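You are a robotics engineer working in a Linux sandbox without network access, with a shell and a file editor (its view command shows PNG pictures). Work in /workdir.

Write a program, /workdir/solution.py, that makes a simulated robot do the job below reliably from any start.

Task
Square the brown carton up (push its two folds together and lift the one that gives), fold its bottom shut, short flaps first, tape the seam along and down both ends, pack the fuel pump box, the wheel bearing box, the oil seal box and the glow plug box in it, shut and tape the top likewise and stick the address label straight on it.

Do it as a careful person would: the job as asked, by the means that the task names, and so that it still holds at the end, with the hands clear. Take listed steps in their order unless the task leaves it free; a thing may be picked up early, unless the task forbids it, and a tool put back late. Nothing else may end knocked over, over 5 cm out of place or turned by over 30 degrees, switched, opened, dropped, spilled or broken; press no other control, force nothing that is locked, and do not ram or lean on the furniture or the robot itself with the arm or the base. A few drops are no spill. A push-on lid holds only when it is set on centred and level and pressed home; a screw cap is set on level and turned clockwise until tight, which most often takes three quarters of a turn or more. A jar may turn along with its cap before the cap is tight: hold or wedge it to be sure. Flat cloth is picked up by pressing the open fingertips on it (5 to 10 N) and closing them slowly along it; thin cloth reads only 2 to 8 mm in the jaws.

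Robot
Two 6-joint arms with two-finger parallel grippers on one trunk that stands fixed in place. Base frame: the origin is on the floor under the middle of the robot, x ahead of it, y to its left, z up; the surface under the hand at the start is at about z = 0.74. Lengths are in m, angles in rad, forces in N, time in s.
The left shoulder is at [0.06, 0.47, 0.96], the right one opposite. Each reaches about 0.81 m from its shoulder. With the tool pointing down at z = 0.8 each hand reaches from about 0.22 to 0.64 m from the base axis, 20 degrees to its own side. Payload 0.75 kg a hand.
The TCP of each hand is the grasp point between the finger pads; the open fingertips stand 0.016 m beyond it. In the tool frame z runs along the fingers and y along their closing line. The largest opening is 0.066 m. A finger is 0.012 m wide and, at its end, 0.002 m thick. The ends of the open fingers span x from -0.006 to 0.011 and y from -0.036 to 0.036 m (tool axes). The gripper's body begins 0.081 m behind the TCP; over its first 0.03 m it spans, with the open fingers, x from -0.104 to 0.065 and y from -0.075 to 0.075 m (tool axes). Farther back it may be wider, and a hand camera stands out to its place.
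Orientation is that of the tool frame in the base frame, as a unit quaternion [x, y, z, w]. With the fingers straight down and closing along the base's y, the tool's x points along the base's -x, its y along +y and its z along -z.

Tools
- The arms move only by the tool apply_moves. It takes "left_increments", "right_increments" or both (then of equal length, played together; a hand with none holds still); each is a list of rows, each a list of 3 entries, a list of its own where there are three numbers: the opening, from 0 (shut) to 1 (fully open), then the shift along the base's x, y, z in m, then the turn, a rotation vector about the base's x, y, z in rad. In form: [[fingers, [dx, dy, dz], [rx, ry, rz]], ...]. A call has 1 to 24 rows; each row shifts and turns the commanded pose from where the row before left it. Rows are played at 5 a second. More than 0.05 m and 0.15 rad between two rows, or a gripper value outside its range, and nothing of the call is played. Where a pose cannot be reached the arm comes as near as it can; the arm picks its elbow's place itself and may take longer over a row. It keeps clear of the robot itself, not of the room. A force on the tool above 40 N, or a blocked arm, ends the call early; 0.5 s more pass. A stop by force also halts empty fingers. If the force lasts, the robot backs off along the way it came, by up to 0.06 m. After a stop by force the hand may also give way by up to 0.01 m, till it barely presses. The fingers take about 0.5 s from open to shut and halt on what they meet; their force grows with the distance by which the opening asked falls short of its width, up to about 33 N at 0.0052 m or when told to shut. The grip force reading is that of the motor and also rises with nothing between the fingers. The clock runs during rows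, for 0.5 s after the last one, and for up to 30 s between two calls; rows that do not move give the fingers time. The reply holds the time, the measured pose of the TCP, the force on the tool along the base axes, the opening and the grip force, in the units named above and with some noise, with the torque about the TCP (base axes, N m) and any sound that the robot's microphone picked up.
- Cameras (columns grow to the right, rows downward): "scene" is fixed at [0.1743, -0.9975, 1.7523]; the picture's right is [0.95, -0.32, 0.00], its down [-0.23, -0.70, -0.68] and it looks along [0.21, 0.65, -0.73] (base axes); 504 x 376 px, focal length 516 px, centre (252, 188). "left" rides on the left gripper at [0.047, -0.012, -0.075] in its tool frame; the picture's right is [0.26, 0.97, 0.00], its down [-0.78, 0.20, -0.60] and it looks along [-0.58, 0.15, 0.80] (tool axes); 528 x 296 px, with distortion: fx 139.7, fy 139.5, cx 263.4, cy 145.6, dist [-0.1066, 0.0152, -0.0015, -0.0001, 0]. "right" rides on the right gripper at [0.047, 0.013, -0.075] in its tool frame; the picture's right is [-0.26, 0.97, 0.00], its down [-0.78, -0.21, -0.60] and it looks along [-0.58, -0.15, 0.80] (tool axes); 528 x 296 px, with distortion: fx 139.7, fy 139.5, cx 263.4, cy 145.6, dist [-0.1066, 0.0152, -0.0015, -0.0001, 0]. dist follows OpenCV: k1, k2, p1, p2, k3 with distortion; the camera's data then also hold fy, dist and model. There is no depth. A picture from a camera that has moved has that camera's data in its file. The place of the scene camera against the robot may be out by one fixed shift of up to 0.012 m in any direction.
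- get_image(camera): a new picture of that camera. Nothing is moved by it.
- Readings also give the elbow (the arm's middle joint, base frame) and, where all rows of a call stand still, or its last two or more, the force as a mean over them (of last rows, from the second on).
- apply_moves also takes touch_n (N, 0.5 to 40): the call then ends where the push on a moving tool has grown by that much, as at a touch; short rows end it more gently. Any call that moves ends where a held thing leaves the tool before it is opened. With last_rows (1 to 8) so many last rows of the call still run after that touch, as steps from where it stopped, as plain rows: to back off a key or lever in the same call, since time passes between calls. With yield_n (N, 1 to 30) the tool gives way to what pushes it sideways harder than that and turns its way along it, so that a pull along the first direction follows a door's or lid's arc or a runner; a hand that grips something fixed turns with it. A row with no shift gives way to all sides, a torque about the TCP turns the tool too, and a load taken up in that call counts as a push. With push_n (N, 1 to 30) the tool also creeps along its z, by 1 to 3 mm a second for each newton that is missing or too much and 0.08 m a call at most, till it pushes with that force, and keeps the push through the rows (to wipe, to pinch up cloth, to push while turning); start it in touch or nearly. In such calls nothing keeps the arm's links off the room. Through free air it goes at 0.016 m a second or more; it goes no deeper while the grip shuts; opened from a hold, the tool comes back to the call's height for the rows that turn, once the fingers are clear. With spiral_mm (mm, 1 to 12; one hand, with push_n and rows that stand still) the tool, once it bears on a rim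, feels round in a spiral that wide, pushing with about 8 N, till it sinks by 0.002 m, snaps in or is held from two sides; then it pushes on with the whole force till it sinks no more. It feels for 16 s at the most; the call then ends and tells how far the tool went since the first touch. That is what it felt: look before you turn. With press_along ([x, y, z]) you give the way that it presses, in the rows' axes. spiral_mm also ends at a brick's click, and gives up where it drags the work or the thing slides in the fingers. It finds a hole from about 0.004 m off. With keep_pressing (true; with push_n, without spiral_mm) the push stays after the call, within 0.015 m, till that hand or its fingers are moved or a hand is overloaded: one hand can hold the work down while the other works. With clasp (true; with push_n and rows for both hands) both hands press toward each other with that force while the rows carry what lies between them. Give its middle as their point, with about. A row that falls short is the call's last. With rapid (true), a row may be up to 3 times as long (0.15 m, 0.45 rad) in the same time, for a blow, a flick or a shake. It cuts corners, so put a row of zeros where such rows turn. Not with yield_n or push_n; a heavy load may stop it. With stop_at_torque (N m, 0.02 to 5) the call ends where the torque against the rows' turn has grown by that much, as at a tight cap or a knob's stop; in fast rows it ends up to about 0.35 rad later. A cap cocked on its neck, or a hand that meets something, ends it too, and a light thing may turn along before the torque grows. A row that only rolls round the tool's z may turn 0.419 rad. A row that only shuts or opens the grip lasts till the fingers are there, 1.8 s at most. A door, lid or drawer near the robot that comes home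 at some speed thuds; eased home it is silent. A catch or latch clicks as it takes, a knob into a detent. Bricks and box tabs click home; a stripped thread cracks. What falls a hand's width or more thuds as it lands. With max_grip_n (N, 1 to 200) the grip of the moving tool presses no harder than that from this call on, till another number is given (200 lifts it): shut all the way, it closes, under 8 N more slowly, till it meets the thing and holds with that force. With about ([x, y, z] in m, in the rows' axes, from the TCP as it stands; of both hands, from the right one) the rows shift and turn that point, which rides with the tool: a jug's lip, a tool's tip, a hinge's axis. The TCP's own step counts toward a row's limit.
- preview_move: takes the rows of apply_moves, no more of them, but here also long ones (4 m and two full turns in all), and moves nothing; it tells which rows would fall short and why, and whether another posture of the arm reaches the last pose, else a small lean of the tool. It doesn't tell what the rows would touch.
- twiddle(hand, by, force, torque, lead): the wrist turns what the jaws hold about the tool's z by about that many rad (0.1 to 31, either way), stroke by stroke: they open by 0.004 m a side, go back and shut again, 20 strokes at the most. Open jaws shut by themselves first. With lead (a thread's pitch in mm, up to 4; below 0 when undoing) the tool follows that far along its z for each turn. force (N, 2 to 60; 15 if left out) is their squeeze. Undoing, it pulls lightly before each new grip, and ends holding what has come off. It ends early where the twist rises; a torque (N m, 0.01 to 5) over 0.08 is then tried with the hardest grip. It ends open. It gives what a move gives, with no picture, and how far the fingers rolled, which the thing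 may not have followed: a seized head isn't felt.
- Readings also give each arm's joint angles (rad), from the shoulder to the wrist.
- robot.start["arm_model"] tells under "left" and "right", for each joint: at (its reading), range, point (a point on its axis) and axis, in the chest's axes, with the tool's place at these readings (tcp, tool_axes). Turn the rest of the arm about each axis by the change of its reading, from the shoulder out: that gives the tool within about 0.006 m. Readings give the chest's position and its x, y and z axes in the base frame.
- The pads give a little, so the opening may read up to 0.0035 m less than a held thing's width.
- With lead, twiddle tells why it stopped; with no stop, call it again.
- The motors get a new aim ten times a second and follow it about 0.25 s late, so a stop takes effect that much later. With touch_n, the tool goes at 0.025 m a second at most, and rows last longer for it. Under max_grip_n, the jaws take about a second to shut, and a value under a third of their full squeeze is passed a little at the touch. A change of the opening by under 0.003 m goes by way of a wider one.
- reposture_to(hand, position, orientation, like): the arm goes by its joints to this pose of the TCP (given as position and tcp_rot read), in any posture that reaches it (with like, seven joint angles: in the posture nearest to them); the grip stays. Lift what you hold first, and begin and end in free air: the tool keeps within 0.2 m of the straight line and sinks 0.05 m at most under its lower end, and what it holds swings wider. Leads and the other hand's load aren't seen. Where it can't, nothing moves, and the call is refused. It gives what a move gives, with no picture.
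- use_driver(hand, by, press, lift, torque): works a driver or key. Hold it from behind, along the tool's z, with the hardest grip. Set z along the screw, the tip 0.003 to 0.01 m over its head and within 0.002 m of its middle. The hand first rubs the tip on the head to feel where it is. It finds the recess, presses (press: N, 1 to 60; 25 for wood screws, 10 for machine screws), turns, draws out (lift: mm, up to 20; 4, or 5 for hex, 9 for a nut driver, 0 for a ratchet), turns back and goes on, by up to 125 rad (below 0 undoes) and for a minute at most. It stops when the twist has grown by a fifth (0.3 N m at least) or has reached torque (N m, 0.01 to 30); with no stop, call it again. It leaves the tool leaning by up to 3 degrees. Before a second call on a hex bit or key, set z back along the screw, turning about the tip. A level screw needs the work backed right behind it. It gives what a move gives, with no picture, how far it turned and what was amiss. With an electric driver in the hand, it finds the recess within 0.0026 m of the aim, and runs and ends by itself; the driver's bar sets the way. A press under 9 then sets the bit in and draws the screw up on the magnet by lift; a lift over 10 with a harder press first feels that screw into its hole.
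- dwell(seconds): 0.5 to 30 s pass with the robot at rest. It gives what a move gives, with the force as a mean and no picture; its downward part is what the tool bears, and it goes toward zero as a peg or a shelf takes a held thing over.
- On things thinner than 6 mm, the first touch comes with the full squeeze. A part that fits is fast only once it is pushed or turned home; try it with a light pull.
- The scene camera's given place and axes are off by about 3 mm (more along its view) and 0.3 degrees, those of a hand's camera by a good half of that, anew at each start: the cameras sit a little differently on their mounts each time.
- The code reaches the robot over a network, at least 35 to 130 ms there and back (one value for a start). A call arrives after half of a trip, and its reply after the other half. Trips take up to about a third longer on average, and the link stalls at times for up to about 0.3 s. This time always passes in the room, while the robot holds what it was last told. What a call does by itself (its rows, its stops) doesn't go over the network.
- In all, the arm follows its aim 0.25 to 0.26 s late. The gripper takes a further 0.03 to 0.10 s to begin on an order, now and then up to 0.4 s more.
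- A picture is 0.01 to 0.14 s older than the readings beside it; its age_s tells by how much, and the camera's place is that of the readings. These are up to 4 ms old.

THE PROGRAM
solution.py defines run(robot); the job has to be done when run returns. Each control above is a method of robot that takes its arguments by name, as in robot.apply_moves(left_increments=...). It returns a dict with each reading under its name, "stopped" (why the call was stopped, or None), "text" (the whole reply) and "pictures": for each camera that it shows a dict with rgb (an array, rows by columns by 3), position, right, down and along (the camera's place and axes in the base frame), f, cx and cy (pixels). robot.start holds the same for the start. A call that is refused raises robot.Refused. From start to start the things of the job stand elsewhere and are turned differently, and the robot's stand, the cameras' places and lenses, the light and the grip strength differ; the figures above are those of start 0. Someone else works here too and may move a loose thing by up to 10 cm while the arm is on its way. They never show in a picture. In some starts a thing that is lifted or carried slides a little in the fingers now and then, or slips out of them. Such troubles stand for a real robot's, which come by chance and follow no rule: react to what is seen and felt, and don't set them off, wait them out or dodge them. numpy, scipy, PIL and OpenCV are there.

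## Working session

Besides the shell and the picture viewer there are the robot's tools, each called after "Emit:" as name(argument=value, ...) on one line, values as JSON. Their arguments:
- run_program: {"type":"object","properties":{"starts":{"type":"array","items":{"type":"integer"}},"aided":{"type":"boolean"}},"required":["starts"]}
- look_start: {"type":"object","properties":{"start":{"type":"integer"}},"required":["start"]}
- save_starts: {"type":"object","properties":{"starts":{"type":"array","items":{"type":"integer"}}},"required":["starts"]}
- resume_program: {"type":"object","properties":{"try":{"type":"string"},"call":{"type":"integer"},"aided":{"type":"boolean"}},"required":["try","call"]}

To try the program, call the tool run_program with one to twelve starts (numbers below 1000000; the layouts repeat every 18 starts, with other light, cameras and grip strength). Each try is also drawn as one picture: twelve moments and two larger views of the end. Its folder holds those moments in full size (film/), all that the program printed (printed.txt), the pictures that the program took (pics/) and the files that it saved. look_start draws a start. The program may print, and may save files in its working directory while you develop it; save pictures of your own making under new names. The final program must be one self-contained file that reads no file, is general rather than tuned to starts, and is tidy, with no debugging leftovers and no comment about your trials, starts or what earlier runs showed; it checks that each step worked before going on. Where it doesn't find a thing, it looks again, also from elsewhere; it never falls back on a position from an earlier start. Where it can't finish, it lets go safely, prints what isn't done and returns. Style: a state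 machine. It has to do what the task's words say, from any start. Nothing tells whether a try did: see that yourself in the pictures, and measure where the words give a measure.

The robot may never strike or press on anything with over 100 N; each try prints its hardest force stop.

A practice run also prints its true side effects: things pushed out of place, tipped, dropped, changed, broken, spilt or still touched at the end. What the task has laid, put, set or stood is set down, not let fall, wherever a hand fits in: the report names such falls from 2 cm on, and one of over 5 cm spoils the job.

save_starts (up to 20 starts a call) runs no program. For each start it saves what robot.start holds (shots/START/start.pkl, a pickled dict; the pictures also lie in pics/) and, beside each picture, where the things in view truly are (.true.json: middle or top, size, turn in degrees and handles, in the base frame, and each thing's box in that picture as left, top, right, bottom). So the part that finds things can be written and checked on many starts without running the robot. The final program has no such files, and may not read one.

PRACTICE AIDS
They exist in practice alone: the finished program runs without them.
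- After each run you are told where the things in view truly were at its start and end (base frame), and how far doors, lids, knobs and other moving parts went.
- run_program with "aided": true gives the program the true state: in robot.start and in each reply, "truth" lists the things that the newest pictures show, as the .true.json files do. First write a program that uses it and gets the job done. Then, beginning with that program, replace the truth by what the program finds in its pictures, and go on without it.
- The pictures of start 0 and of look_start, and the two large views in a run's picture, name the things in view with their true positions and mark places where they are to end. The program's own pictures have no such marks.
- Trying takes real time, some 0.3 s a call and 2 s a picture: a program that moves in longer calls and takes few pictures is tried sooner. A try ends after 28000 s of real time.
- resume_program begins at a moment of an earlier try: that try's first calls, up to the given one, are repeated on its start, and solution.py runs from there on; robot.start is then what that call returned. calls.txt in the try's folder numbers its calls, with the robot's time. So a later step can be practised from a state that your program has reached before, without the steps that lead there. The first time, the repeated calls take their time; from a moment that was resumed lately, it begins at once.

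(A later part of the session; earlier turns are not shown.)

```bash
cd /workdir && cat src/63_tape.py src/64_turn.py
```

```text
    # -------- taping

    def take_gun(self):
        gun, arm = self.gun, self.right

        def plan():
            point = apply(gun.frame(), HeldGun.GRIP)
            grips = [pose(point, leaning(gun.x[2] + turn, slant, 180))
                     for turn in (0, 5, -5, 10, -10) for slant in (42, 36, 30, 24)]
            return max(grips, key=lambda grip: min(arm.posture_for([raised(grip, 0.12), grip], 1)[1], 1.1))

        arm.grip = 0.75
        arm.travel(raised(plan(), 0.1), plan(), wrist=1)
        if not self.still_there(gun, "right", "scene"):
            return "take_gun"
        arm.move(raised(plan(), 0.04))
        arm.settle()
        if not self.still_there(gun, "right", "scene"):
            return "take_gun"
        self.gun_place = plan()
        arm.move(self.gun_place, speed=0.05)
        arm.settle()
        arm.fingers(0.0)
        if not 0.017 < arm.width < 0.026:
            raise Trouble("the right hand missed the tape gun's handle")
        self.in_hand.add(gun)
        self.held_gun = HeldGun(arm, deg(np.arccos(-self.gun_place[2, 2])))
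        arm.loads["gun"] = (-Z * 4.1, apply(self.held_gun.hold(), (0.02, 0, 0.029)))
        arm.shift(Z * 0.12, speed=0.06)
        self.follow_gun(vec(0.004, 0.001, 0.004, 3, 12, 3))
        return "tape"

    def follow_gun(self, spread):
        gun, arm = self.held_gun, self.right
        if not 0.017 < arm.width < 0.026:
            raise Trouble("the tape gun has slipped out of the hand")
        gun.believe(spread)
        fit([gun], self.look("right", "left", "scene"), [gun], (16, 8), self.standing())
        spots = [gun.HANDLE - X * 0.04, gun.HANDLE, gun.ROLLER - X * 0.015, *circle(gun.ROLL, 0.028, 5)[:, 0]]
        arm.take(apply(gun.frame(), spots), 0.032)

    def roller_at(self, along, height, lean):
        """The right hand's frame for the roller's axis over the seam; lean: that of the handle toward NEAR."""
        course, across, _ = axes(self.carton.frame()).T
        nose = -Z * np.cos(rad(lean)) - course * np.sin(rad(lean))
        axis = place(self.carton.frame()) + course * along + Z * (TOP + height)
        gun = pose(axis, np.column_stack([nose, np.cross(across, nose), across])) @ pose(-Gun.ROLLER)
        return gun @ inv(self.held_gun.hold())

    def tape(self):
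        """One strip: up the FAR wall, along the seam and down the NEAR wall."""
        carton, left, right, roller = self.carton, self.left, self.right, self.roller_at
        course, across, _ = axes(carton.frame()).T
        wall, down, holding = LENGTH / 2 + CARD + ROLLER, -0.06, "press" in left.loads

        def along():
            return apply(inv(carton.frame()) @ self.held_gun.frame(), Gun.ROLLER)[0]

        def twist():
            return abs(right.torque @ across - free)

        def bear(direction):
            """Leans on a wall till the twist in the wrist shows that the roller presses hard enough."""
            for _ in range(9):
                if twist() > 0.83:
                    return
                right.shift(direction * 0.004)
            raise Trouble("the roller does not bear on the carton's wall")

        if not holding:
            self.brace(0.062, -0.03)
        right.travel(roller(-wall - 0.04, -0.04, -8), roller(-wall, ROLLER, -8), roller(0, ROLLER, 15),
                     roller(wall, ROLLER, 56), roller(wall, down, 56), roller(wall + 0.02, 0.06, 36))
        self.follow_gun(vec(0.002, 0.001, 0.002, 2, 4, 3))
        right.move(roller(-wall - 0.02, down, -8))
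        right.settle()
        free, point = right.torque @ across, apply(self.held_gun.hold(), Gun.ROLLER)
        right.move(roller(-wall, down, -8), speed=0.04)
        right.press(course * 5.5, point)
        bear(course)
        gunlog(self,'on wall')
        right.shift(Z * (-down - 0.012), speed=0.04)
        over = along() + 2 * ROLLER
        for _ in range(30):
            right.shift(Z * 0.002 if twist() > 0.72 else course * 0.005)
            if along() > over:
                break
        right.press(-Z * 11, aim=roller(along() + 0.005, ROLLER, -8))
        gunlog(self,'on top')
        right.move(roller(-0.04, ROLLER, 8), roller(0.015, ROLLER, 18), speed=0.05)
        gunlog(self,'half')
        if holding:
            self.brace(0.062, -0.03)
        right.move(roller(wall - ROLLER - 0.008, ROLLER, 24), speed=0.05)
        gunlog(self,'end')
        right.press(-Z * 7)
        right.move(roller(wall, ROLLER, 34), roller(wall + 0.012, 0.004, 56), speed=0.06)
        gunlog(self,'past')
        right.press(-course * 5.5, aim=roller(wall, -0.01, 56))
        bear(-course)
        gunlog(self,'near wall')
        right.shift(Z * (down + 0.01), speed=0.04)
        gunlog(self,'down')
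        right.move(shifted(turned(right.aim, spin(across * rad(-22)), apply(right.aim, point)), course * -0.006))
        gunlog(self,'cut')
        right.let_up(course * 0.03)
        right.move(roller(wall + 0.02, 0.06, 36), speed=0.06)
        left.let_up(Z * 0.03 - across * 0.03)
        self.park(left)
        return "put_gun_back"

    def put_gun_back(self):
        arm, grip = self.right, self.gun_place
        arm.travel(raised(grip, 0.1), grip)
        arm.move(raised(grip, 0.008), speed=0.05)
        arm.loads.pop("gun")
        arm.move(grip, speed=0.03)
        arm.settle(Z)
        arm.release(0.75)
        arm.shift(Z * 0.1)
        self.in_hand.remove(self.gun)
        self.find_again(self.gun, "right", "scene")
        return "check_tape"

    def check_tape(self):
        """Looks at both ends and the seam: tape is more colourful than the card beside it."""
        carton, arm, shots = self.carton, self.right, []
        arm.grip = 1.0
        for wall, inward, toward in ((FAR, -0.075, 180), (NEAR, -0.045, 180)):
            toward += azimuth(carton.walls()[2][wall])
            arm.travel(*arm.choose([[pose(carton.near(wall, inward + back, 0.05), leaning(toward, tilt))]
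                                    for back, tilt in product((0, 0.015), (0, -10))]))
            shots += self.look("right")
        carton.flaps[UPPER] = 90
        self.follow(shots + self.look("scene"), shift=0.01, turn=3, corner=1.5)
        end, frame = LENGTH / 2 + CARD, carton.frame()
        run = np.arange(-end - 0.048, end + 0.048, 0.005)
        below = np.maximum(np.abs(run) - end, 0)
        outward = np.where(below[:, None] > 0, np.outer(np.sign(run), frame[:3, 0]), Z)
        taped = np.zeros(len(run), bool)
        for shot in shots:
            lines = apply(frame, [np.column_stack([run.clip(-end, end), run * 0 + y, TOP - below])
                                  for y in (-0.012, 0.012, -0.04, 0.04)])
            colour, seen = shot.look_at(shot.hsv[..., 1].copy(), lines)
            seen &= ((place(shot.frame()) - lines) * outward).sum(2) > 0.02
            card = np.where(seen[2:], colour[2:], 1).min(0)
            taped |= (seen[:2] & (colour[:2] > card + 0.12)).any(0)
        log('   tape', ''.join('#' if t else '.' for t in taped))
        parts = [taped[run < -end], taped[below == 0], taped[run > end]]
        if min(part.mean() for part in parts) < 0.8:
            return "take_gun"
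        return "take_label" if self.upright else "turn_over"

    # -------- turning over

    def turn_over(self):
        """Clasps the carton between the fingertips of both hands and rolls it over onto its bottom."""
        carton, left, right = self.carton, self.left, self.right
        start, pivot = carton.frame(), Z * -0.03
        across, height = start[:3, 1], TOP
        goal = pose(self.workplace() + Z * (BENCH + height), yawed(COURSE))
        first, last = start @ pose(pivot), goal @ pose(-pivot)
        shares = np.r_[0, np.linspace(0, 1, 13), 1]
        lifts = np.r_[0, np.full(13, 0.105), -0.003]
        shift, swing = difference(first, last)
        spots = [pose(place(first) + shift * share + Z * lift, spin(swing * share) @ axes(first))
                 for share, lift in zip(shares, lifts)]

        def rolling(sense, camera):
            tools = [spin(Y * sense * rad(180 * share - 25)) @ spin(X * rad(20 - 40 * share)) @ pointing(-Y, X * camera)
                     for share in shares]
            return [spot @ tip_at(Y * (WIDTH / 2 + CARD), tool) for spot, tool in zip(spots, tools)]

        def pivoting(turn, tilt, roll):
            tool = leaning(azimuth(across) + turn, tilt, roll)
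            return [tip_at(apply(spot, Y * -(WIDTH / 2 + CARD)), tool) for spot in spots]

        ways = {right: right.choose([rolling(*how) for how in product((1, -1), (1, -1))]),
                left: left.choose([pivoting(*how) for how in product((15, 30, 45), (55, 70, 85), (0, 90, -90))])}
        inward = {left: across, right: -across}
        left.grip, right.grip = 0.0, 1.0
        for arm, way in ways.items():
            arm.travel(shifted(way[0], inward[arm] * -0.03), *way)
            arm.move(shifted(way[0], inward[arm] * -0.01))
            arm.settle()
        self.rig.move({arm: way[:1] for arm, way in ways.items()})
        self.rig.send({arm: arm.pressing(inward[arm] * 10) for arm in ways})
        show('clasped',left,right); truth('clasped')
        off = difference(left.aim, left.frame)[0] - difference(right.aim, right.frame)[0]
        off -= across * (off @ across)
        sense = np.sign(difference(*ways[right][1:3])[1] @ across)
        ways[left] = [shifted(frame, spin(across * sense * np.pi * share) @ off) for frame, share in zip(ways[left], shares)]
        for part, speed in ((slice(1, 2), 0.07), (slice(2, 8), 0.12), (slice(8, -1), 0.12), (slice(-1, None), 0.05)):
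            self.rig.move({arm: way[part] for arm, way in ways.items()}, speed)
            for arm in ways:
                arm.settle(Z, 0.003)
            show('moved',left,right); truth('moved')
        self.rig.send({arm: arm.pressing(np.zeros(3)) for arm in ways})
        self.rig.move({arm: [shifted(arm.aim, inward[arm] * -0.035 + Z * 0.01)] for arm in ways})
        carton.x[6:] = 180 - carton.x[6], *carton.flaps[LOWER, [LEFT, FAR, RIGHT, NEAR]], 90, 90, 90, 90
        carton.put(goal)
        self.upright = True
        for arm in ways:
            arm.let_up(inward[arm] * -0.01 + Z * 0.06)
        self.follow(self.look("right", "left", "scene"), shift=0.012, turn=4, corner=1.5, flaps=3)
        return "spread"

    def spread(self):
        """Pinches both long flaps and bends them outward at once, so that a hand fits in between them."""
        carton, left, right = self.carton, self.left, self.right
        course, across, _ = axes(carton.frame()).T
        bends = {left: (LEFT, -38), right: (RIGHT, -48)}

        def arc(arm, along, slant, side):
            (wall, bend), frames = bends[arm], []
            for angle in np.linspace(carton.flaps[UPPER, wall], bend, 7):
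                rim, hinge = (carton.flap_point(wall, reach, along, angle) for reach in (FLAP, 0))
                down = unit(hinge - rim)
                tool = facing(pointing(course * np.tan(rad(slant)) + down, np.cross(down, course)), course * side)
                frames.append(tip_at(rim + down * 0.028, tool))
            return [frames[0] @ pose(Z * -0.065), *frames]

        options = {left: product((0.045, 0.065), (-25, -32, -40, -50), [1]), right: product([0.01], (15, 25), (1, -1))}
        ways = {arm: arm.choose([arc(arm, *how) for how in options[arm]]) for arm in bends}
        for arm, way in ways.items():
            arm.grip = 0.45
            arm.travel(*way)
        before = carton.frame()
        self.follow(self.look("right", "left", "scene"), shift=0.004, turn=2, corner=1, flaps=2)
        ways = {arm: [carton.frame() @ inv(before) @ frame for frame in way] for arm, way in ways.items()}
        for arm, way in ways.items():
            arm.move(way[1] @ pose(Z * -0.045))
            arm.settle()
            arm.move(way[1], speed=0.05)
            arm.grip = 0.0
        self.rig.play({arm: [arm.aim_q] * 4 for arm in ways})
        show('astride',left,right); truth('astride','left','right')
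        if not all(0.0008 < arm.width < 0.0048 for arm in ways):
            raise Trouble("a hand missed its flap")
        self.rig.move({arm: way[2:] for arm, way in ways.items()}, speed=0.05)
        self.rig.robot.dwell(seconds=CREASING)
        show('bent',left,right); truth('bent','left','right','scene')
        self.rig.move({arm: way[-2:3:-1] for arm, way in ways.items()}, speed=0.05)
        left.grip = right.grip = 0.3
        self.rig.play({arm: [arm.aim_q] * 2 for arm in ways})
        self.rig.move({arm: [shifted(arm.aim, arm.aim[:3, 2] * -0.06)] for arm in ways})
        for wall, bend in bends.values():
            carton.flaps[UPPER, wall] = bend / 2
        self.follow(self.look("right", "left", "scene"), corner=1, flaps=vec(5, 1, 5, 1))
        return "pack"
```

```bash
cd /workdir && cat src/65_pack.py src/66_label.py dev/harness.py
```

```text
    # -------- packing

    def berth(self, box):
        """The right hand's frame for a box in the carton: two stacks, one at either end."""
        carton, order = self.carton, self.boxes.index(box)
        side = 1 if order < 2 else -1
        course = carton.frame()[:3, 0] * side
        floor = BENCH + 2 * CARD + sum(other.size[2] for other in self.boxes[order // 2 * 2:order])
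        middle = place(carton.frame()) * FLAT + course * (0.046 if order == 1 else 0.05)
        return tip_at(middle + Z * (floor + box.size[2] - BITE), leaning(azimuth(course), PACKING, 180))

    def next_hop(self, box, aside=False):
        """The arm, its grip on a box and the spot on the bench to take it to; no spot if it can go right in.

        aside: the box is only to make room, by going to the right of the carton."""
        right, room = self.right, self.room(box)
        self.in_hand.add(box)
        ease = {arm: arm.ease() for arm in self.rig.arms}
        self.in_hand.remove(box)
        packing = box.grips([PACKING], [180])
        merit, grip = max(((ease[right](box.frame() @ grip), grip) for grip in packing), key=first)
        if merit > 0.4 and not aside:
            return right, grip, None
        picks = [(ease[arm](box.frame() @ grip) - 5 * norm(place(grip)[:2]), arm, grip)
                 for arm in ease for grip in box.grips((0, 15, 30, 40), (0, 180), (0, 0.016, -0.016))]
        picks = sorted((pick for pick in picks if pick[0] > 0.1), key=first, reverse=True)
        points = patch(0.4, 1.0, (0.46, -0.26), 32)
        points = points[(points[:, 0] > self.edge + 0.055) & (points[:, 1] < (-0.3 if aside else 1))]
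        spots = [pose((x, y, BENCH), yawed(turn)) for x, y in sorted(points, key=lambda point: norm(point - box.x[:2]))
                 for turn in range(0, box.symmetry, 30)]
        rim = level(border(*box.size[:2]), 0.015)
        spots = [spot for spot in spots if room(apply(spot, rim)).min() > 0.015]
        for onward in [packing] + [box.grips((20, 30, 40), [0])] * (not aside):
            best = (0.1, None)
            for spot in spots:
                limit = max(ease[right](spot @ grip) for grip in onward) - 0.4
                for merit, arm, grip in picks:
                    if min(merit, limit) > best[0]:
                        best = max(best, (min(merit, limit, ease[arm](spot @ grip)), (arm, grip, spot)), key=first)
                if best[0] > 0.5:
                    break
            if best[1]:
                return best[1]

    def pick(self, arm, box, grip):
        """Lifts a box off the bench. Tells whether it was still where it had been seen."""
        arm.travel(raised(box.frame() @ grip, 0.07), box.frame() @ grip, wrist=1)
        if not self.still_there(box, arm.side):
            return False
        arm.move(raised(box.frame() @ grip, 0.028))
        arm.settle()
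        if not self.still_there(box, arm.side):
            return False
        hold = box.frame() @ grip
        arm.move(raised(hold, 0.02))
        arm.move(hold, speed=0.05)
        arm.settle()
        arm.fingers(0.0)
        self.in_hand.add(box)
        arm.take(apply(box.frame(), level(patch(*box.size[:2], count=3), box.size[2] / 2)), box.size[2] * 0.6)
        arm.shift(Z * 0.04, speed=0.06)
        self.check_hold(arm, box)
        return True

    def check_hold(self, arm, box):
        if not -0.005 < arm.width - box.size[1] < 0.003:
            raise Trouble(f"the {box.name} is not in the {arm.side} hand")

    def set_down(self, arm, box, grip, goal):
        arm.move(raised(goal, 0.008), speed=0.06)
        arm.settle(Z, 0.002)
        self.check_hold(arm, box)
        arm.feel(-Z, 0.016, force=3)
        show('down',arm)
        box.put(arm.frame @ inv(grip))
        arm.release(min((box.size[1] + 0.014) / OPENING, 1.0))
        self.in_hand.remove(box)

    def pack(self):
        """Takes the next box a step on: into the carton, or to where the right hand can take it from."""
        right = self.right
        box = next((box for box in self.boxes if box not in self.packed), None)
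        if box is None:
            return "fold_short"
        for arm in self.rig.arms:
            arm.grip = 1.0
            self.park(arm)
        hops = ((other, self.next_hop(other, other is not box)) for other in self.boxes
                if other is box or other not in self.packed and other.x[1] > -0.3)
        box, hop = next((hop for hop in hops if hop[1]), (box, None))
        if not hop:
            raise Trouble(f"no way to bring the {box.name} to the carton")
        arm, grip, spot = hop
        log('   hop',box.name,arm.side,'tilt%.0f'%deg(np.arccos(-grip[2,2])),spot is not None and mm(place(spot)))
        if not self.pick(arm, box, grip):
            return "pack"
        if spot is not None:
            arm.travel(raised(spot @ grip, 0.04), spot @ grip)
            self.set_down(arm, box, grip, spot @ grip)
            arm.shift(Z * 0.07)
            self.find_again(box, arm.side)
            return "pack"
        right.travel(raised(self.berth(box), 0.19), self.berth(box))
        self.follow(self.look("right", "left", "scene"), corner=1, flaps=2)
        right.move(raised(self.berth(box), 0.1))
        right.settle()
        self.set_down(right, box, grip, self.berth(box))
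        right.shift(Z * 0.03, speed=0.05)
        right.move(raised(self.berth(box), 0.16))
        shots = self.look("right")
        self.follow(shots + self.look("scene"), corner=1, flaps=2)
        if not locate(box, shots, [self.carton], box.x, 0.03):
            raise Trouble(f"the {box.name} is not seen in the carton")
        log('   packed',box.name,terr(box),box.quality,mm(apply(inv(self.carton.frame()),place(box.frame()))))
        self.packed.append(box)
        return "pack"

    # -------- labelling

    def take_label(self):
        """Pinches the label's free edge and peels it off the feeder."""
        feeder, arm, depth = self.feeder, self.left, HeldLabel.PINCH

        def pinch(inward, height=0.0):
            edge = apply(feeder.frame(), (0, inward - feeder.LABEL[1] / 2, feeder.HEIGHT + height))
            return tip_at(edge, leaning(feeder.x[2] + 90, 60, 90))

        self.park(self.right)
        arm.grip = 0.45
        arm.travel(pinch(-0.03, 0.05), pinch(-0.02), pinch(depth), pinch(depth, 0.1))
        if not self.still_there(feeder, "left", "scene"):
            return "take_label"
        arm.move(pinch(-0.02))
        arm.settle()
        arm.move(pinch(depth), speed=0.04)
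        arm.settle()
        arm.fingers(0.0)
        arm.move(pinch(depth, 0.03), pinch(depth - 0.01, 0.11), speed=0.04)
        arm.take(apply(HeldLabel(arm).frame(), level(patch(0.06, 0.11, count=3), 0)), 0.025)
        labellog(self,'peeled')
        return "lay_label"

    def on_label(self, along, height):
        """A point given from where the label's middle is to lie."""
        return apply(self.carton.frame(), self.address + vec(along, 0, TOP + height))

    def over_label(self, along, height):
        return tip_at(self.on_label(along, height), leaning(azimuth(self.carton.frame()[:3, 0]), 20, 180))

    def lay_label(self):
        """Lets the label's free end down on the carton first and lays it from there."""
        carton, left, right, label = self.carton, self.left, self.right, HeldLabel(self.left)

        def laying():
            tool, end = leaning(azimuth(-carton.frame()[:3, 0]), 62, 90), Feeder.LABEL[1] / 2 - label.PINCH
            way = (-0.022, 0.095), (-0.022, 0.078), (-0.016, 0.055), (-0.008, 0.04), (-0.003, 0.025), (0, 0.008)
            return [tip_at(self.on_label(end + along, height), tool) @ inv(label.slip()) for along, height in way]

        for along in np.arange(0, 0.04, 0.005):
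            self.address = vec(along, -0.026, 0)
            if left.posture_for(laying())[1] > 1.14:
                break
        left.travel(*laying())
        right.grip = 0.75
        right.travel(self.over_label(-0.09, 0.11), self.over_label(-0.05, 0))
        shots = self.look("right", "scene")
        self.follow(shots, shift=0.005, turn=2, corner=0.5)
        label.believe(vec(0.004, 0.004, 5, 3))
        label.quality = fit([label], shots, [label], (20, 8), [carton]).quality()
        log('   held label',label.x,label.quality,label.likeness(shots,[])); [sketch(x,[label],f'label{i}.png') for i,x in enumerate(shots)]
        if label.quality < 0.33 or label.likeness(shots, []) < 0.4:
            raise Trouble("the label is not in the left hand")
        left.move(laying()[1], speed=0.04)
        left.settle()
        left.move(*laying()[2:], speed=0.04)
        labellog(self,'laid')
        return "press_label"

    def press_label(self):
        """The right hand pats the label down toward the left one, pins it while that lets go, and pats the rest."""
        left, right, course = self.left, self.right, self.carton.frame()[:3, 0]

        def pat(spots):
            right.move(*[self.over_label(along, height) for along in spots
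                         for height in (0.009, -0.011, -0.011, 0.009, 0.009)], speed=0.07)

        right.move(self.over_label(-0.05, 0.015))
        right.settle()
        pat(np.arange(-0.05, 0.005, 0.0125))
        right.press(-Z * 12, aim=self.over_label(0, 0))
        left.grip, left.cargo = 0.25, left.cargo[:0]
        left.shift(Z * 0.005)
        left.fingers(0.25)
        left.move(shifted(left.aim, course * 0.03), shifted(left.aim, course * 0.06 + Z * 0.03), speed=0.04)
        labellog(self,'free')
        self.park(left)
        right.let_up(Z * 0.012)
        pat(np.arange(0.0125, 0.055, 0.0125))
        right.grip = 0.2
        pat(np.arange(0.05, -0.055, -0.0125))
        right.grip = 1.0
        right.shift(Z * 0.1)
        labellog(self,'done')
        return "check_label"

    def check_label(self):
        carton, label, shots = self.carton, Label("address label"), self.look("right", "scene")
        self.follow(shots, corner=0.5)
        label.floor = place(carton.frame())[2] + TOP
        found = locate(label, shots, [], place(carton.frame()), 0.12)
        log('   label',label.quality,terr(label),mm(apply(inv(carton.frame()),place(label.frame()))),wrap(label.x[2] - azimuth(carton.frame()[:3, 0]), 90))
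        if not found or abs(wrap(label.x[2] - azimuth(carton.frame()[:3, 0]), 90)) > 6:
            raise Trouble("the label does not lie straight on the carton")
        self.park(self.right)
        return "done"
# ======== DEV HARNESS ========
import pickle, os, builtins, time, traceback, json, sys
_LOG=open('log.txt','w')
def log(*a): builtins.print(*a,file=_LOG,flush=True)
def fm(v,d=0): return '('+','.join(f'{x:.{d}f}' for x in v)+')'
def mm(v): return fm(np.asarray(v)*1000)
class Spy:
    def __init__(s,robot,n=0):
        s.r=robot; s.n=n; s.start=robot.start; s.Refused=robot.Refused; s.last=robot.start; s.truth={}; s.rig=None; s.calls=[]; s.verbose=False; s.deep=0; s.tc=None; s.seen={}
        s.note(robot.start)
    def note(s,r):
        s.fresh={t['name']:t for t in r.get('truth',[]) or []}; s.truth.update(s.fresh)
    def __getattr__(s,name):
        if name not in('apply_moves','get_image','reposture_to','dwell','preview_move'): raise AttributeError(name)
        f=getattr(s.r,name)
        def call(**k):
            try: r=f(**k)
            except s.Refused as e: log('   REFUSED',name,str(e)[:200]); raise
            s.n+=1
            if name=='get_image':
                s.note(r); c=k['camera']
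                pickle.dump((c,r['pictures'][c],r.get('truth'),{a:v for a,v in s.last.items() if a not in('pictures','truth')}),open(f'p{s.n:04d}.pkl','wb'))
            else:
                s.last=r
                for l in r['text'].split('\n'):
                    if not re.match(r"(time_s|left_|right_|chest |(left|right) joints allow|heard: (rip, )*rip$)",l): log(f'      NOTE #{s.n}',l[:220])
                if s.rig:
                    for a in s.rig.arms:
                        if name=='reposture_to' and k['hand']==a.side or a.side+'_increments' in k:
                            s.calls.append((s.n,name,a.side,a.command,a.trend.copy(),a.trim.copy(),a.aim_q-a.offsets.x,dict(a.loads),np.delete(r[a.side+'_joint angles'],2),r[a.side+'_contact_force'],r[a.side+'_torque'],r['time_s']))
            return r
        return call
def show(tag,*arms):
    for a in arms:
        sh,sw=difference(a.aim,a.frame); log(f'{tag} #{SPY.n} {a.side[0]} {mm(place(a.frame))} e{mm(sh)} r{fm(deg(sw))} F{fm(a.force)} w{a.width*1000:.1f} lee{leeway(a.q):.2f}')
class _P(pickle.Pickler):
    def persistent_id(s,o):
        if isinstance(o,Spy): return 'SPY'
        if isinstance(o,type) and globals().get(o.__name__) is o: return o.__name__
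class _U(pickle.Unpickler):
    def persistent_load(s,n): return globals()[n]
WALLS=('front','right','back','left')
def terr(t):
    n={'tape gun':'red tape gun'}.get(t.name,t.name); d=SPY.truth.get(n)
    if isinstance(t,FlatCarton):
        if 'brown carton back wall' not in SPY.truth or 'brown carton left wall' not in SPY.truth: return '?'
        a,b=[np.array(SPY.truth[f'brown carton {n} wall']['centre']) for n in('left','back')]; u=unit((b-a)*FLAT); x=vec(*(a+u*0.11)[:2],azimuth(u))
    elif d is None: return '?'
    else: x=vec(*d['centre'][:2],d['yaw'])
    return '(%.0f,%.0f,%.0f)'%(*(t.x-x)[:2]*1000,wrap((t.x-x)[2],t.symmetry))
def true_carton(things,guess=None):
    """true carton in its own numbering: UPPER = bottom flaps"""
    from scipy.optimize import least_squares
    c=Carton(np.eye(4),SPY.__dict__.get('th',2.0)); c.hanging=False; c.x[7:]=SPY.__dict__.get('fl',0); parts=[]
    for n,t in things.items():
        w=n.split()
        if n=='brown carton' and 'centre' in t: parts.append((0,None,t))
        elif n.startswith('brown carton') and 'now' in t:
            k=WALLS.index(w[2])
            if w[3]=='wall': parts.append((k,None,t)); c.x[6]=180-t['now'] if k==2 else t['now']
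            else: e=int(w[3]=='top'); parts.append((k,e,t)); c.flaps[e,k]=t['now']
    SPY.th,SPY.fl=c.x[6],c.x[7:].copy()
    if len(parts)<3: return None
    def res(x):
        c.put(pose(x[:3],spin(x[3:]))); m=c.walls()[0]
        return np.concatenate([(m[k] if e is None else c.flap_point(k,FLAP/2,end=e))-t['centre'] for k,e,t in parts])
    best=min((least_squares(res,np.r_[parts[0][2]['centre'],r]) for r in (vec(1.2,-1.2,-1.2),vec(0,0,2.5),vec(1.5,2.6,0))),key=lambda r:r.cost); res(best.x); c.n=len(parts)
    return c
def cstr(c):
    f=c.frame(); return f"o{mm(place(f))} az{azimuth(f[:3,0]):.0f} w{fm(f[:3,2],2)} th{c.x[6]:.0f} U{fm(c.flaps[0])} L{fm(c.flaps[1])}"
def truth(tag='',*cams):
    d={}
    for c in cams or ('scene',): SPY.get_image(camera=c); d.update(SPY.fresh)
    c=true_carton(d); log(f'   TRUTH {tag} #{SPY.n}',c and cstr(c)); return c
def mark(job,state):
    with open(f'job_{SPY.n}.pkl','wb') as f: _P(f).dump((job,state,SPY.truth))
    log(f"=== {state} at call {SPY.n} t={SPY.last['time_s']:.0f} cpu={time.process_time()-T0:.0f}")
    pickle.dump(SPY.calls,open('calls.pkl','wb'))
def begin(robot):
    global SPY,T0
    T0=time.process_time(); SPY=Spy(robot)
    if os.path.exists('/workdir/dev/resume.txt'):
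        t,n=open('/workdir/dev/resume.txt').read().split(); SPY.n=int(n)
        job,state,SPY.truth=_U(open(f'/workdir/runs/{t}/job_{n}.pkl','rb')).load()
    else:
        pickle.dump(robot.start,open('start.pkl','wb')); job,state=Job(SPY),'survey'
    SPY.rig=job.rig; job.rig.read(robot.start)
    for k,v in Job(SPY).__dict__.items(): job.__dict__.setdefault(k,v)
    return job,state
def report(job):
    log('  ',' '.join(f"{t.name[:4]} {getattr(t,'quality',0):.2f}{terr(t)}" for t in job.things)); log('  ',*[fm(deg(a.offsets.x),1) for a in job.rig.arms])

def cerr(job):
    """tracker against truth"""
    c=job.carton; t=true_carton(SPY.seen)
    if t is None: return 'no truth'
    if getattr(job,'upright',False):
        t.put(t.frame()@pose(axes=spin(X*np.pi))); t.x[6]=180-t.x[6]; t.x[7:]=t.flaps[::-1][:,[2,1,0,3]].ravel().copy()
    if t.frame()[:3,0]@c.frame()[:3,0]<0: t.put(t.frame()@pose(axes=spin(Z*np.pi))); t.x[7:]=t.flaps[:,[2,3,0,1]].ravel().copy()
    sh,sw=difference(t.frame(),c.frame()); SPY.tc=t
    return f"{cstr(t)} | q{getattr(c,'quality',0):.2f} e{mm(sh)} r{fm(deg(sw))} th{c.x[6]-t.x[6]:+.0f} U{fm(c.flaps[0]-t.flaps[0])}"
def instrument():
    look,follow,again=Job.look,Job.follow,Job.find_again
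    def look2(s,*cams):
        out=[]
        for c in cams: out+=look(s,c); SPY.seen.update(SPY.fresh)
        SPY.shots=out; return out
    def follow2(s,*a,**k):
        c=s.carton; prior=(c.frame(),c.x[6:].copy()); r=follow(s,*a,**k); log(f'  follow #{SPY.n}',cerr(s))
        t=getattr(SPY,'tc',None); SPY.seen={}
        with open(f'f{SPY.n:04d}.pkl','wb') as f: _P(f).dump((prior,a,k,t and (t.frame(),t.x[6:].copy()),[(x.rgb,) for x in []],[(a.offsets.x,) for a in s.rig.arms],{n:m.x for n,m in s.rig.mounts.items()}))
        return r
    def again2(s,t,*a,**k):
        d=again(s,t,*a,**k); SPY.seen={}; log(f'  again #{SPY.n} {t.name} moved {d*1000:.0f} q{t.quality:.2f} at{mm(t.x[:2])}{t.x[2]:.0f} err{terr(t)}'); return d
    Job.look,Job.follow,Job.find_again=look2,follow2,again2
    def wrapm(name):
        f=getattr(Arm,name)
        def g(s,*a,**k):
            top=not getattr(SPY,'deep',0); SPY.deep=getattr(SPY,'deep',0)+1
            try: r=f(s,*a,**k)
            finally: SPY.deep-=1
            if top and SPY.verbose: show(f'    {name}:{sys._getframe(1).f_lineno-Job.__init__.__code__.co_firstlineno}',s)
            return r
        setattr(Arm,name,g)
    for n in ('move','shift','fingers','settle','feel','touch','press','travel','let_up','release'): wrapm(n)
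def steps(robot,stop=(),verbose=(),skip=None):
    job,state=begin(robot); instrument(); state=skip or state
    try:
        n=0
        while hasattr(job,state) and state not in stop and (n:=n+1)<45:
            SPY.verbose=state in verbose; nx=getattr(job,state)()
            if state=='survey': SPY.seen={}; report(job); log('   edge',job.edge)
            state=nx; mark(job,state)
    except Trouble as e:
        log('TROUBLE',state,e); show('',*job.rig.arms); truth('trouble','scene','left','right')
    if job.rig.sounds: log('sounds',set(job.rig.sounds))
    return job

def gunerr(job):
    t=SPY.seen.get('red tape gun'); g=job.held_gun; f=g.frame()
    if not t: return 'gun not seen'
    c=np.array(t['centre']); h=np.array(t['handles'][0]); ec=c-apply(f,(0,0,0.029)); eh=h-apply(f,Gun.HANDLE-X*0.007)
    r=apply(f,Gun.ROLLER)+ec+(ec-eh)*1.5; tc=true_carton(SPY.seen) if len(SPY.seen)>3 else None
    cf=(tc or job.carton).frame() if not getattr(job,'upright',False) else job.carton.frame(); l=apply(inv(cf),r)-Z*0.0523
    return f"x{mm(g.x[:3])}{fm(g.x[3:])} truth-est centre{mm(axes(job.carton.frame()).T@ec)} handle{mm(axes(job.carton.frame()).T@eh)} tilt{t.get('tilt')} roller in carton{mm(l)} "+(f'o{mm(place(tc.frame()))}' if tc else '')
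def gunlog(job,tag):
    job.look('left','scene'); log('   GUN',tag,f'#{SPY.n}',gunerr(job).split('roller in')[-1],'T%.2f'%(job.right.torque@job.carton.frame()[:3,1]),'w%.1f'%(job.right.width*1000),job.rig.sounds.count('rip'),set(job.rig.sounds)); SPY.seen={}
_fg=Job.follow_gun
def _fg2(s,*a,**k):
    r=_fg(s,*a,**k); log(f'  follow_gun #{SPY.n}',gunerr(s)); SPY.seen={}
    for i,x in enumerate(SPY.shots): sketch(x,[s.held_gun],f'gun{SPY.n}_{i}.png',s.standing())
    return r
Job.follow_gun=_fg2
def sketch(shot,things,name,others=(),sc=2):
    ev=Evidence(things,[shot],[],5,others); im=cv2.resize(shot.rgb[...,::-1],None,fx=sc,fy=sc,interpolation=cv2.INTER_CUBIC)
    for u,s in zip(ev.pixels,ev.support() if len(ev.edge) else []): cv2.circle(im,tuple(np.round((u+0.5)*sc-0.5).astype(int)),1,(0,255,0) if s>0.5 else (255,0,255),-1)
    cv2.imwrite(name,im)
def labellog(job,tag):
    SPY.seen={}; job.look('right','scene'); t=SPY.seen.get('address label'); a=job.left
    log('   LABEL',tag,f'#{SPY.n}',t and f"in tool{mm(apply(inv(a.frame),t['centre']))} in carton{mm(apply(inv(job.carton.frame()),t['centre']))} yaw{t['yaw']} tilt{t.get('tilt')} size{mm(t['size'])}",'w%.1f'%(a.width*1000),'F'+fm(a.force)); SPY.seen={}
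```

```bash
cd /workdir && cat src/40_things.py
```

```text
# ---------------------------------------------------------------- the things of the job

BENCH = 0.74
BOXES = {"fuel pump box": ("red", (0.085, 0.052, 0.04)),
         "wheel bearing box": ("blue", (0.056, 0.056, 0.024)),
         "oil seal box": ("green", (0.052, 0.052, 0.032)),
         "glow plug box": ("yellow", (0.095, 0.028, 0.028))}
BITE = 0.015                                         # how far the fingertips reach down a box's sides


def block_faces(frame, size):
    sides = (axes(frame) * size).T
    corner = place(frame) - sides.sum(0) / 2
    return np.array([(corner + sides[i] * k, sides[i - 1], sides[i - 2]) for i in range(3) for k in (0, 1)])


def block_edges(frame, size):
    sides = (axes(frame) * size).T
    corner = place(frame) - sides.sum(0) / 2
    return np.array([corner + sides[i - 1] * j + sides[i - 2] * k + np.outer((0, 1), sides[i])
                     for i in range(3) for j in (0, 1) for k in (0, 1)])


def distance_to(blocks):
    """A function that gives for points how far they are from the nearest block."""
    views, halves = np.array([inv(b[0]) for b in blocks]), np.array([b[1] / 2 for b in blocks])

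    def distance(points):
        over = np.abs(np.einsum("bij,nj->nbi", views[:, :3, :3], points) + views[:, :3, 3]) - halves
        return (norm(np.maximum(over, 0), axis=2) + np.minimum(over.max(2), 0)).min(1)

    return distance


def outline(corners):
    return np.stack([corners, np.roll(corners, -1, 0)], 1)


def circle(centre, radius, count=14):
    return outline(np.array([centre + heading(360 * k / count) * radius for k in range(count)]))


def patch(width, depth, centre=(0, 0), count=4):
    """Points all over a rectangle."""
    share = (np.arange(count) + 0.5) / count - 0.5
    return np.array([(a * width, b * depth) for a in share for b in share]) + centre


def border(width, depth, centre=(0, 0), count=5):
    """Points along the sides of a rectangle."""
    share = np.linspace(-0.5, 0.5, count)
    return np.array([(a * width, b * depth) for a in share for b in share if 0.5 in (abs(a), abs(b))]) + centre


class Thing(Unknown):
    """Something that stands on a level surface: its numbers are x, y and its turn.

    parts: middle and size of the blocks that cover it.
    probes: colour, height, points and weight of the spots by which it is recognised."""
    symmetry, parts, probes = 360, (), ()

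    def __init__(self, name):
        super().__init__(np.zeros(3))
        self.name, self.floor, self.found = name, BENCH, False

    def frame(self):
        return pose((*self.x[:2], self.floor), yawed(self.x[2]))

    def blocks(self):
        return [(self.frame() @ pose(centre), vec(*size)) for centre, size in self.parts]

    def edges(self):
        return np.concatenate([block_edges(*block) for block in self.blocks()])

    def faces(self):
        return np.concatenate([block_faces(*block) for block in self.blocks()])

    def likeness(self, shots, others):
        """From 0 to 1, how well the colours suit its present place."""
        match = 0
        for colour, height, points, weight in self.probes:
            points = apply(self.frame(), level(points, height))[None]
            match += weight * top_view(shots, colour, points, screened(shots, points, others)).mean()
        return np.clip(match, 0, 1)


class Box(Thing):
    def __init__(self, name):
        super().__init__(name)
        colour, size = BOXES[name]
        self.size, self.parts = vec(*size), [((0, 0, size[2] / 2), size)]
        self.symmetry = 90 if size[0] == size[1] else 180
        self.probes = [(colour, size[2] * 0.7, patch(*size[:2]), 1.3),
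                       (colour, size[2] * 0.7, border(size[0] + 0.024, size[1] + 0.024), -1.0)]

    def put(self, frame):
        self.x, self.floor = vec(*place(frame)[:2], azimuth(frame[:3, 0])), frame[2, 3]
        if self.floor < BENCH + CARD:
            self.floor = BENCH

    def grips(self, tilts, rolls, offsets=(0,)):
        """Frames of a hand that holds it across, in its own axes."""
        return [tip_at(heading(turn) * offset + Z * (self.size[2] - BITE), leaning(turn, tilt, roll))
                for tilt, turn, roll, offset in product(tilts, range(0, 360, self.symmetry), rolls, offsets)]


class FlatCarton(Thing):
    """x runs from the fold of the upper short wall to the other fold, y toward the top flaps."""
    parts = [((0, 0, 0.0045), (0.367, 0.2516, 0.009))]
    probes = [("tan", 0.008, np.vstack([patch(0.33, 0.2), border(0.35, 0.23, count=8)]), 1.0),
              ("tan", 0.008, border(0.4, 0.28, count=8), -1.0)]

    def edges(self):
        top = outline(np.array([(-0.1835, -0.1258, 0.0065), (0.184, -0.1258, 0.014),
                                (0.184, 0.1258, 0.014), (-0.1835, 0.1258, 0.0065)]))
        slots = [[(x, k * 0.052, 0.01), (x, k * 0.123, 0.01)] for x in (-0.0375, -0.0313) for k in (1, -1)]
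        return apply(self.frame(), np.concatenate([top, top * FLAT, slots]))

    def faces(self):
        return block_faces(self.frame() @ pose(Z * 0.003), vec(0.367, 0.25, 0.006))


class Feeder(Thing):
    """The label on its feeder. The origin lies under the label's middle; its free edge is at -y."""
    LABEL = vec(0.076, 0.114)
    HEIGHT = 0.075
    parts = [((0, 0.03, 0.036), (0.119, 0.106, 0.072)), ((0, 0, HEIGHT), (*LABEL, 0.001))]
    probes = [("white", HEIGHT, patch(*LABEL), 1.0), ("white", HEIGHT, border(0.1, 0.14), -1.0),
              ("dark", 0.07, np.vstack([patch(0.01, 0.06, (x, 0)) for x in (-0.05, 0.05)]), 0.3)]

    def edges(self):
        label = np.array([(i, j, 0) for i, j in ((1, 1), (1, -1), (-1, -1), (-1, 1))]) * (*self.LABEL, 0) / 2
        casing = np.delete(block_edges(*self.blocks()[0]), 2, 0)
        return np.concatenate([casing, apply(self.frame(), outline(label + Z * self.HEIGHT))])


class Label(Thing):
    """The label where it lies flat."""
    symmetry, parts = 180, [((0, 0, 0), (*Feeder.LABEL, 0.001))]
    probes = [("white", 0.0, patch(*Feeder.LABEL), 1.3), ("white", 0.0, border(0.096, 0.134), -1.0)]
    CORNERS = level(np.array([(1, 1), (1, -1), (-1, -1), (-1, 1)]) * Feeder.LABEL / 2, 0)

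    def edges(self):
        return apply(self.frame(), outline(self.CORNERS))


class HeldLabel(Label):
    """The label in the jaws. Its numbers: a shift across and along the fingers, a turn between them, its droop."""
    PINCH = 0.012                                    # how far the fingertips reach over its edge

    def __init__(self, arm):
        super().__init__("address label")
        self.arm, self.x = arm, vec(0, 0, 0, 10)

    def slip(self):
        """The frame that the tool would have if the label lay as it was meant to, in the tool's axes."""
        return pose((self.x[0], 0, self.x[1] + FINGERTIP), spin(Y * rad(self.x[2]))) @ pose(Z * -FINGERTIP)

    def frame(self):
        return (self.arm.frame @ self.slip() @ pose(Z * FINGERTIP, spin(X * rad(90 + self.x[3])))
                @ pose(Y * (Feeder.LABEL[1] / 2 - self.PINCH)))


class Leaflet(Thing):
    """A sheet that leans back toward +y."""
    parts = [((0, 0.0126 * k, 0.022 + 0.044 * k), (0.42, 0.193 - 0.0252 * k, 0.044)) for k in range(6)]
    SHEET = np.array([(-0.21, -0.0965, 0), (0.21, -0.0965, 0), (0.21, 0.055, 0.262), (-0.21, 0.055, 0.262)])
    probes = [("white", 0.015, patch(0.41, 0, (0, -0.089), 6), 0.5),
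              ("white", 0.13, patch(0.41, 0, (0, -0.021), 6), 0.5),
              ("brown", 0.0, patch(0.41, 0.02, (0, -0.115), 6), 0.5),
              ("white", 0.03, np.array([(-0.24, -0.08), (0.24, -0.08)]), -0.4)]

    def edges(self):
        return apply(self.frame(), outline(self.SHEET))

    def faces(self):
        a, b, _, d = apply(self.frame(), self.SHEET)
        return np.array([(a, b - a, d - a)])


class Gun(Thing):
    """The tape gun on its side: x runs to its nose, and the roller stands out toward -y."""
    HANDLE, ROLL, ROLLER = vec(-0.0865, -0.017, 0.029), vec(0.0378, 0.009, 0.029), vec(0.142, -0.051, 0.029)
    parts = [(HANDLE, (0.129, 0.0215, 0.031)), (ROLL, (0.11, 0.11, 0.05)), ((0.125, -0.035, 0.029), (0.058, 0.056, 0.056))]
    probes = [("red", 0.04, patch(0.12, 0.014, HANDLE[:2]), 0.5), ("red", 0.054, patch(0.04, 0.04, ROLL[:2]), 0.4),
              ("orange", 0.053, circle(ROLL, 0.047)[:, 0, :2], 0.4), ("red", 0.04, border(0.15, 0.06, HANDLE[:2]), -0.4)]

    def edges(self):
        rings = [circle(self.ROLL + Z * 0.024, 0.055), circle(self.ROLL + Z * 0.024, 0.0377)]
        return np.concatenate([block_edges(*self.blocks()[0]), apply(self.frame(), np.concatenate(rings))])

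    def faces(self):
        core = block_faces(self.frame() @ pose(self.ROLL), vec(0.085, 0.085, 0.046))
        return np.concatenate([block_faces(*self.blocks()[0]), core])


class HeldGun(Gun):
    """The tape gun in the jaws. Its numbers are a shift of the grip and a turn about it."""
    GRIP = vec(-0.048, -0.017, 0.029)

    def __init__(self, arm, slant):
        super().__init__("tape gun")
        self.arm, self.x = arm, vec(0, 0, 0, 0, slant + 5, 0)

    def hold(self):
        """Its frame in the tool's axes."""
        return pose(axes=spin(X * np.pi)) @ pose(self.x[:3], spin(rad(self.x[3:]))) @ pose(-self.GRIP)

    def frame(self):
        return self.arm.frame @ self.hold()

    def edges(self):
        return np.concatenate([super().edges(), apply(self.frame(), circle(self.ROLL - Z * 0.024, 0.055))])


LEFT, NEAR, RIGHT, FAR = range(4)
UPPER, LOWER = 0, 1
LENGTH, WIDTH, CARD, FLAP = 0.22, 0.15, 0.0035, 0.076
HINGES = vec(0.0505, 0.047, 0.0505, 0.047)
TOP = HINGES[LEFT] + CARD / 2                        # from the carton's middle to the outside of its shut flaps


class Carton(Unknown):
    """The carton as four hinged walls with eight flaps.

    Its x runs along the LEFT wall toward the NEAR one, its z toward the UPPER flaps.
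    Numbers: a shift and a turn of its frame, the angle between LEFT and FAR, the flaps' angles."""
    name, floor = "carton", None

    def __init__(self, base, corner):
        super().__init__(np.r_[np.zeros(6), corner, np.zeros(8)])
        self.base, self.hanging = base, True

    def anchor(self):
        """What its shift and turn refer to: the rim of the flap by which it hangs, else its middle."""
        if not self.hanging:
            return np.eye(4)
        hinge = heading(self.x[6]) * WIDTH / 2 + Y * CARD / 2 + Z * HINGES[RIGHT]
        return pose(hinge, spin(X * rad(self.flaps[UPPER, RIGHT]))) @ pose(Z * FLAP)

    def frame(self):
        return self.base @ pose(self.x[:3], spin(rad(self.x[3:6]))) @ inv(self.anchor())

    def put(self, frame):
        self.base, self.x[:6] = frame @ self.anchor(), 0

    @property
    def flaps(self):
        return self.x[7:].reshape(2, 4)

    def walls(self):
        """For each wall its middle, its direction, its outward normal and its length."""
        frame, slant = self.frame(), heading(self.x[6])
        along = np.array([X, slant, -X, -slant]) @ axes(frame).T
        out = np.cross(along, frame[:3, 2])
        lengths = vec(LENGTH, WIDTH, LENGTH, WIDTH)
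        middles = place(frame) + np.roll(along * lengths[:, None], 1, 0) / 2 + out * CARD / 2
        return middles, along, out, lengths

    def flap_point(self, wall, reach=FLAP, along=0.0, angle=None, end=UPPER):
        middles, directions, out, _ = self.walls()
        up = self.frame()[:3, 2] * (1 - 2 * end)
        angle = rad(self.flaps[end, wall] if angle is None else angle)
        return (middles[wall] + directions[wall] * along + up * HINGES[wall]
                + (up * np.cos(angle) - out[wall] * np.sin(angle)) * reach)

    def near(self, wall, inward, height, along=0.0):
        """A point given from the middle of an UPPER flap's hinge."""
        _, directions, out, _ = self.walls()
        return self.flap_point(wall, 0) - out[wall] * inward + Z * height + directions[wall] * along

    def faces(self):
        middles, along, out, lengths = self.walls()
        up, angles = self.frame()[:3, 2], rad(self.flaps)[..., None]
        full, narrow = along * (lengths[:, None] + CARD), along * (lengths[:, None] - 0.004)
        faces = [np.stack([middles - full / 2 - np.outer(HINGES, up), full, np.outer(HINGES, up) * 2], 1)]
        for end, way in enumerate((up, -up)):
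            reach = (way * np.cos(angles[end]) - out * np.sin(angles[end])) * FLAP
            faces.append(np.stack([middles - narrow / 2 + np.outer(HINGES, way), narrow, reach], 1))
        return np.concatenate(faces)

    def edges(self):
        """Four wall corners, then for each flap its hinge, its two sides and its rim."""
        corner, a, b = self.faces().swapaxes(0, 1)
        sides = [(corner, corner + a), (corner, corner + b), (corner + a, corner + a + b), (corner + b, corner + a + b)]
        sides = np.array(sides).transpose(2, 0, 1, 3)
        return np.concatenate([sides[:4, 1], sides[4:].reshape(-1, 2, 3)])

    def blocks(self):
        corner, a, b = self.faces().swapaxes(0, 1)
        frames = [pose(c + (p + q) / 2, np.column_stack([unit(p), unit(q), unit(np.cross(p, q))]))
                  for c, p, q in zip(corner, a, b)]
        return [(frame, vec(norm(p), norm(q), 0.008)) for frame, p, q in zip(frames, a, b)]


def screened(shots, grid, things):
    """For each picture, the points of a grid that the carton hides."""
    faces = [thing.faces() for thing in things if isinstance(thing, Carton)]
    return np.array([hidden(place(shot.frame()), grid.reshape(-1, 3), faces[0]).reshape(grid.shape[:-1]) if faces
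                     else np.zeros(grid.shape[:-1], bool) for shot in shots])


def top_view(shots, colour, grid, unseen):
    """How much of a colour the pictures show at each point of a grid."""
    values, seen = np.array([shot.look_at(shot.colour(colour), grid) for shot in shots], np.float32).swapaxes(0, 1)
    seen *= ~unseen
    return ((values * seen).sum(0) + 0.05) / (seen.sum(0) + 0.2)


def bench_edge(shots):
    """The x of the bench's near edge."""
    x, y = np.meshgrid(np.arange(0.12, 0.4, 0.003), np.linspace(-0.5, 0.15, 60))
    grid = np.dstack([x, y, np.full_like(x, BENCH)])
    values, seen = np.array([shot.look_at(shot.colour("brown"), grid) for shot in shots], float).swapaxes(0, 1)
    return x[0, np.argmax(np.cumsum(((0.45 - values) * seen).sum((0, 1))))]


def sightings(thing, shots, others, centre, radius, cell=0.004):
    """For each turn of a thing, the place where its colours suit best, the best first."""
    steps = np.arange(-radius - 0.25, radius + 0.25, cell)
    x, y = np.meshgrid(centre[0] + steps[(centre[0] + steps > 0.05) & (centre[0] + steps < 1.0)], centre[1] + steps)
    unseen = screened(shots, np.dstack([x, y, np.full_like(x, thing.floor + thing.probes[0][1])]), others)
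    views = [top_view(shots, colour, np.dstack([x, y, np.full_like(x, thing.floor + height)]), unseen)
             for colour, height, _, _ in thing.probes]
    allowed = (np.hypot(x - centre[0], y - centre[1]) < radius) & (x > 0.2) & (x < 0.92)
    for frame, size in (block for other in others if other.floor == thing.floor for block in other.blocks()):
        local = apply(inv(frame), np.dstack([x, y, x]))
        allowed &= (np.abs(local[..., :2]) > size[:2] / 2 + min(thing.parts[0][1][:2]) * 0.4).any(2)
    found = []
    for turn in np.arange(0, thing.symmetry, 6.0):
        match = 0
        for view, (_, _, points, weight) in zip(views, thing.probes):
            cells = np.rint(points @ yawed(turn)[:2, :2].T / cell).astype(int)
            half = np.abs(cells).max()
            kernel = np.zeros((2 * half + 1,) * 2, np.float32)
            np.add.at(kernel, (cells[:, 1] + half, cells[:, 0] + half), weight / len(cells))
            match = match + cv2.filter2D(view, -1, kernel, borderType=cv2.BORDER_REPLICATE)
        best = np.argmax(np.where(allowed, match, -9))
        found.append((float(match.flat[best]), vec(x.flat[best], y.flat[best], turn)))
    return sorted(found, key=lambda sighting: -sighting[0])


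def locate(thing, shots, others=(), centre=(0.5, -0.15), radius=0.62):
    """Finds a thing by its colours and lays it on its edges. Tells whether it was found."""
    before, small, starts, trials = thing.x.copy(), isinstance(thing, Box), [], []
    for match, x in sightings(thing, shots, others, centre, radius):
        apart = all(abs(wrap(x[2] - other[2], thing.symmetry)) > (20 if small else 100) for other, _ in starts)
        if match > 0.25 and apart and len(starts) < 5:
            starts.append((x, 1.0))
    for x, doubt in starts + ([(before, 0.4)] if thing.found else []):
        thing.x = x.copy()
        thing.believe(vec(0.01, 0.01, 8 if small else 4) * doubt)
        quality = fit([thing], shots, [thing], (16, 8) if small else (10,), others).quality()
        trials.append((quality * thing.likeness(shots, others) ** 0.25, thing.x.copy()))
    thing.quality, x = max(trials, key=first, default=(0, before))
    thing.x = x if thing.quality > 0.33 else before
    return thing.quality > 0.33


def calibrate(rig, things, shots):
    """Finds the things, and with them the errors of the joints' readings and of the cameras' mounts."""
    carton, scene = things[0], [shot for shot in shots if not shot.side]
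    hands = [shot for shot in shots if shot.side]
    carton.found = locate(carton, scene) or locate(carton, hands)
    if not carton.found:
        return
    carton.believe(vec(0.012, 0.012, 1))
    for arm in rig.arms:
        fit([carton], [shot for shot in hands if shot.side == arm.side], [carton, arm.offsets], (26, 12))
    plays, offsets = [shot.play for shot in hands], [arm.offsets for arm in rig.arms]
    fit([carton], hands, [carton, *offsets], (14,))
    fit([carton], scene, [rig.mounts["scene"]], (14,))
    for thing in things[1:]:
        thing.found = locate(thing, shots, [other for other in things if other.found and other is not thing])
    known = [thing for thing in things if thing.found]
    for thing in known:
        thing.believe(vec(0.02, 0.02, 5))
    fit(known, shots, [*known, *offsets], (8,))
    for _ in range(3):
        evidence = fit(known, shots, [*known, *offsets, *plays, *rig.mounts.values()], ())
    return evidence
```

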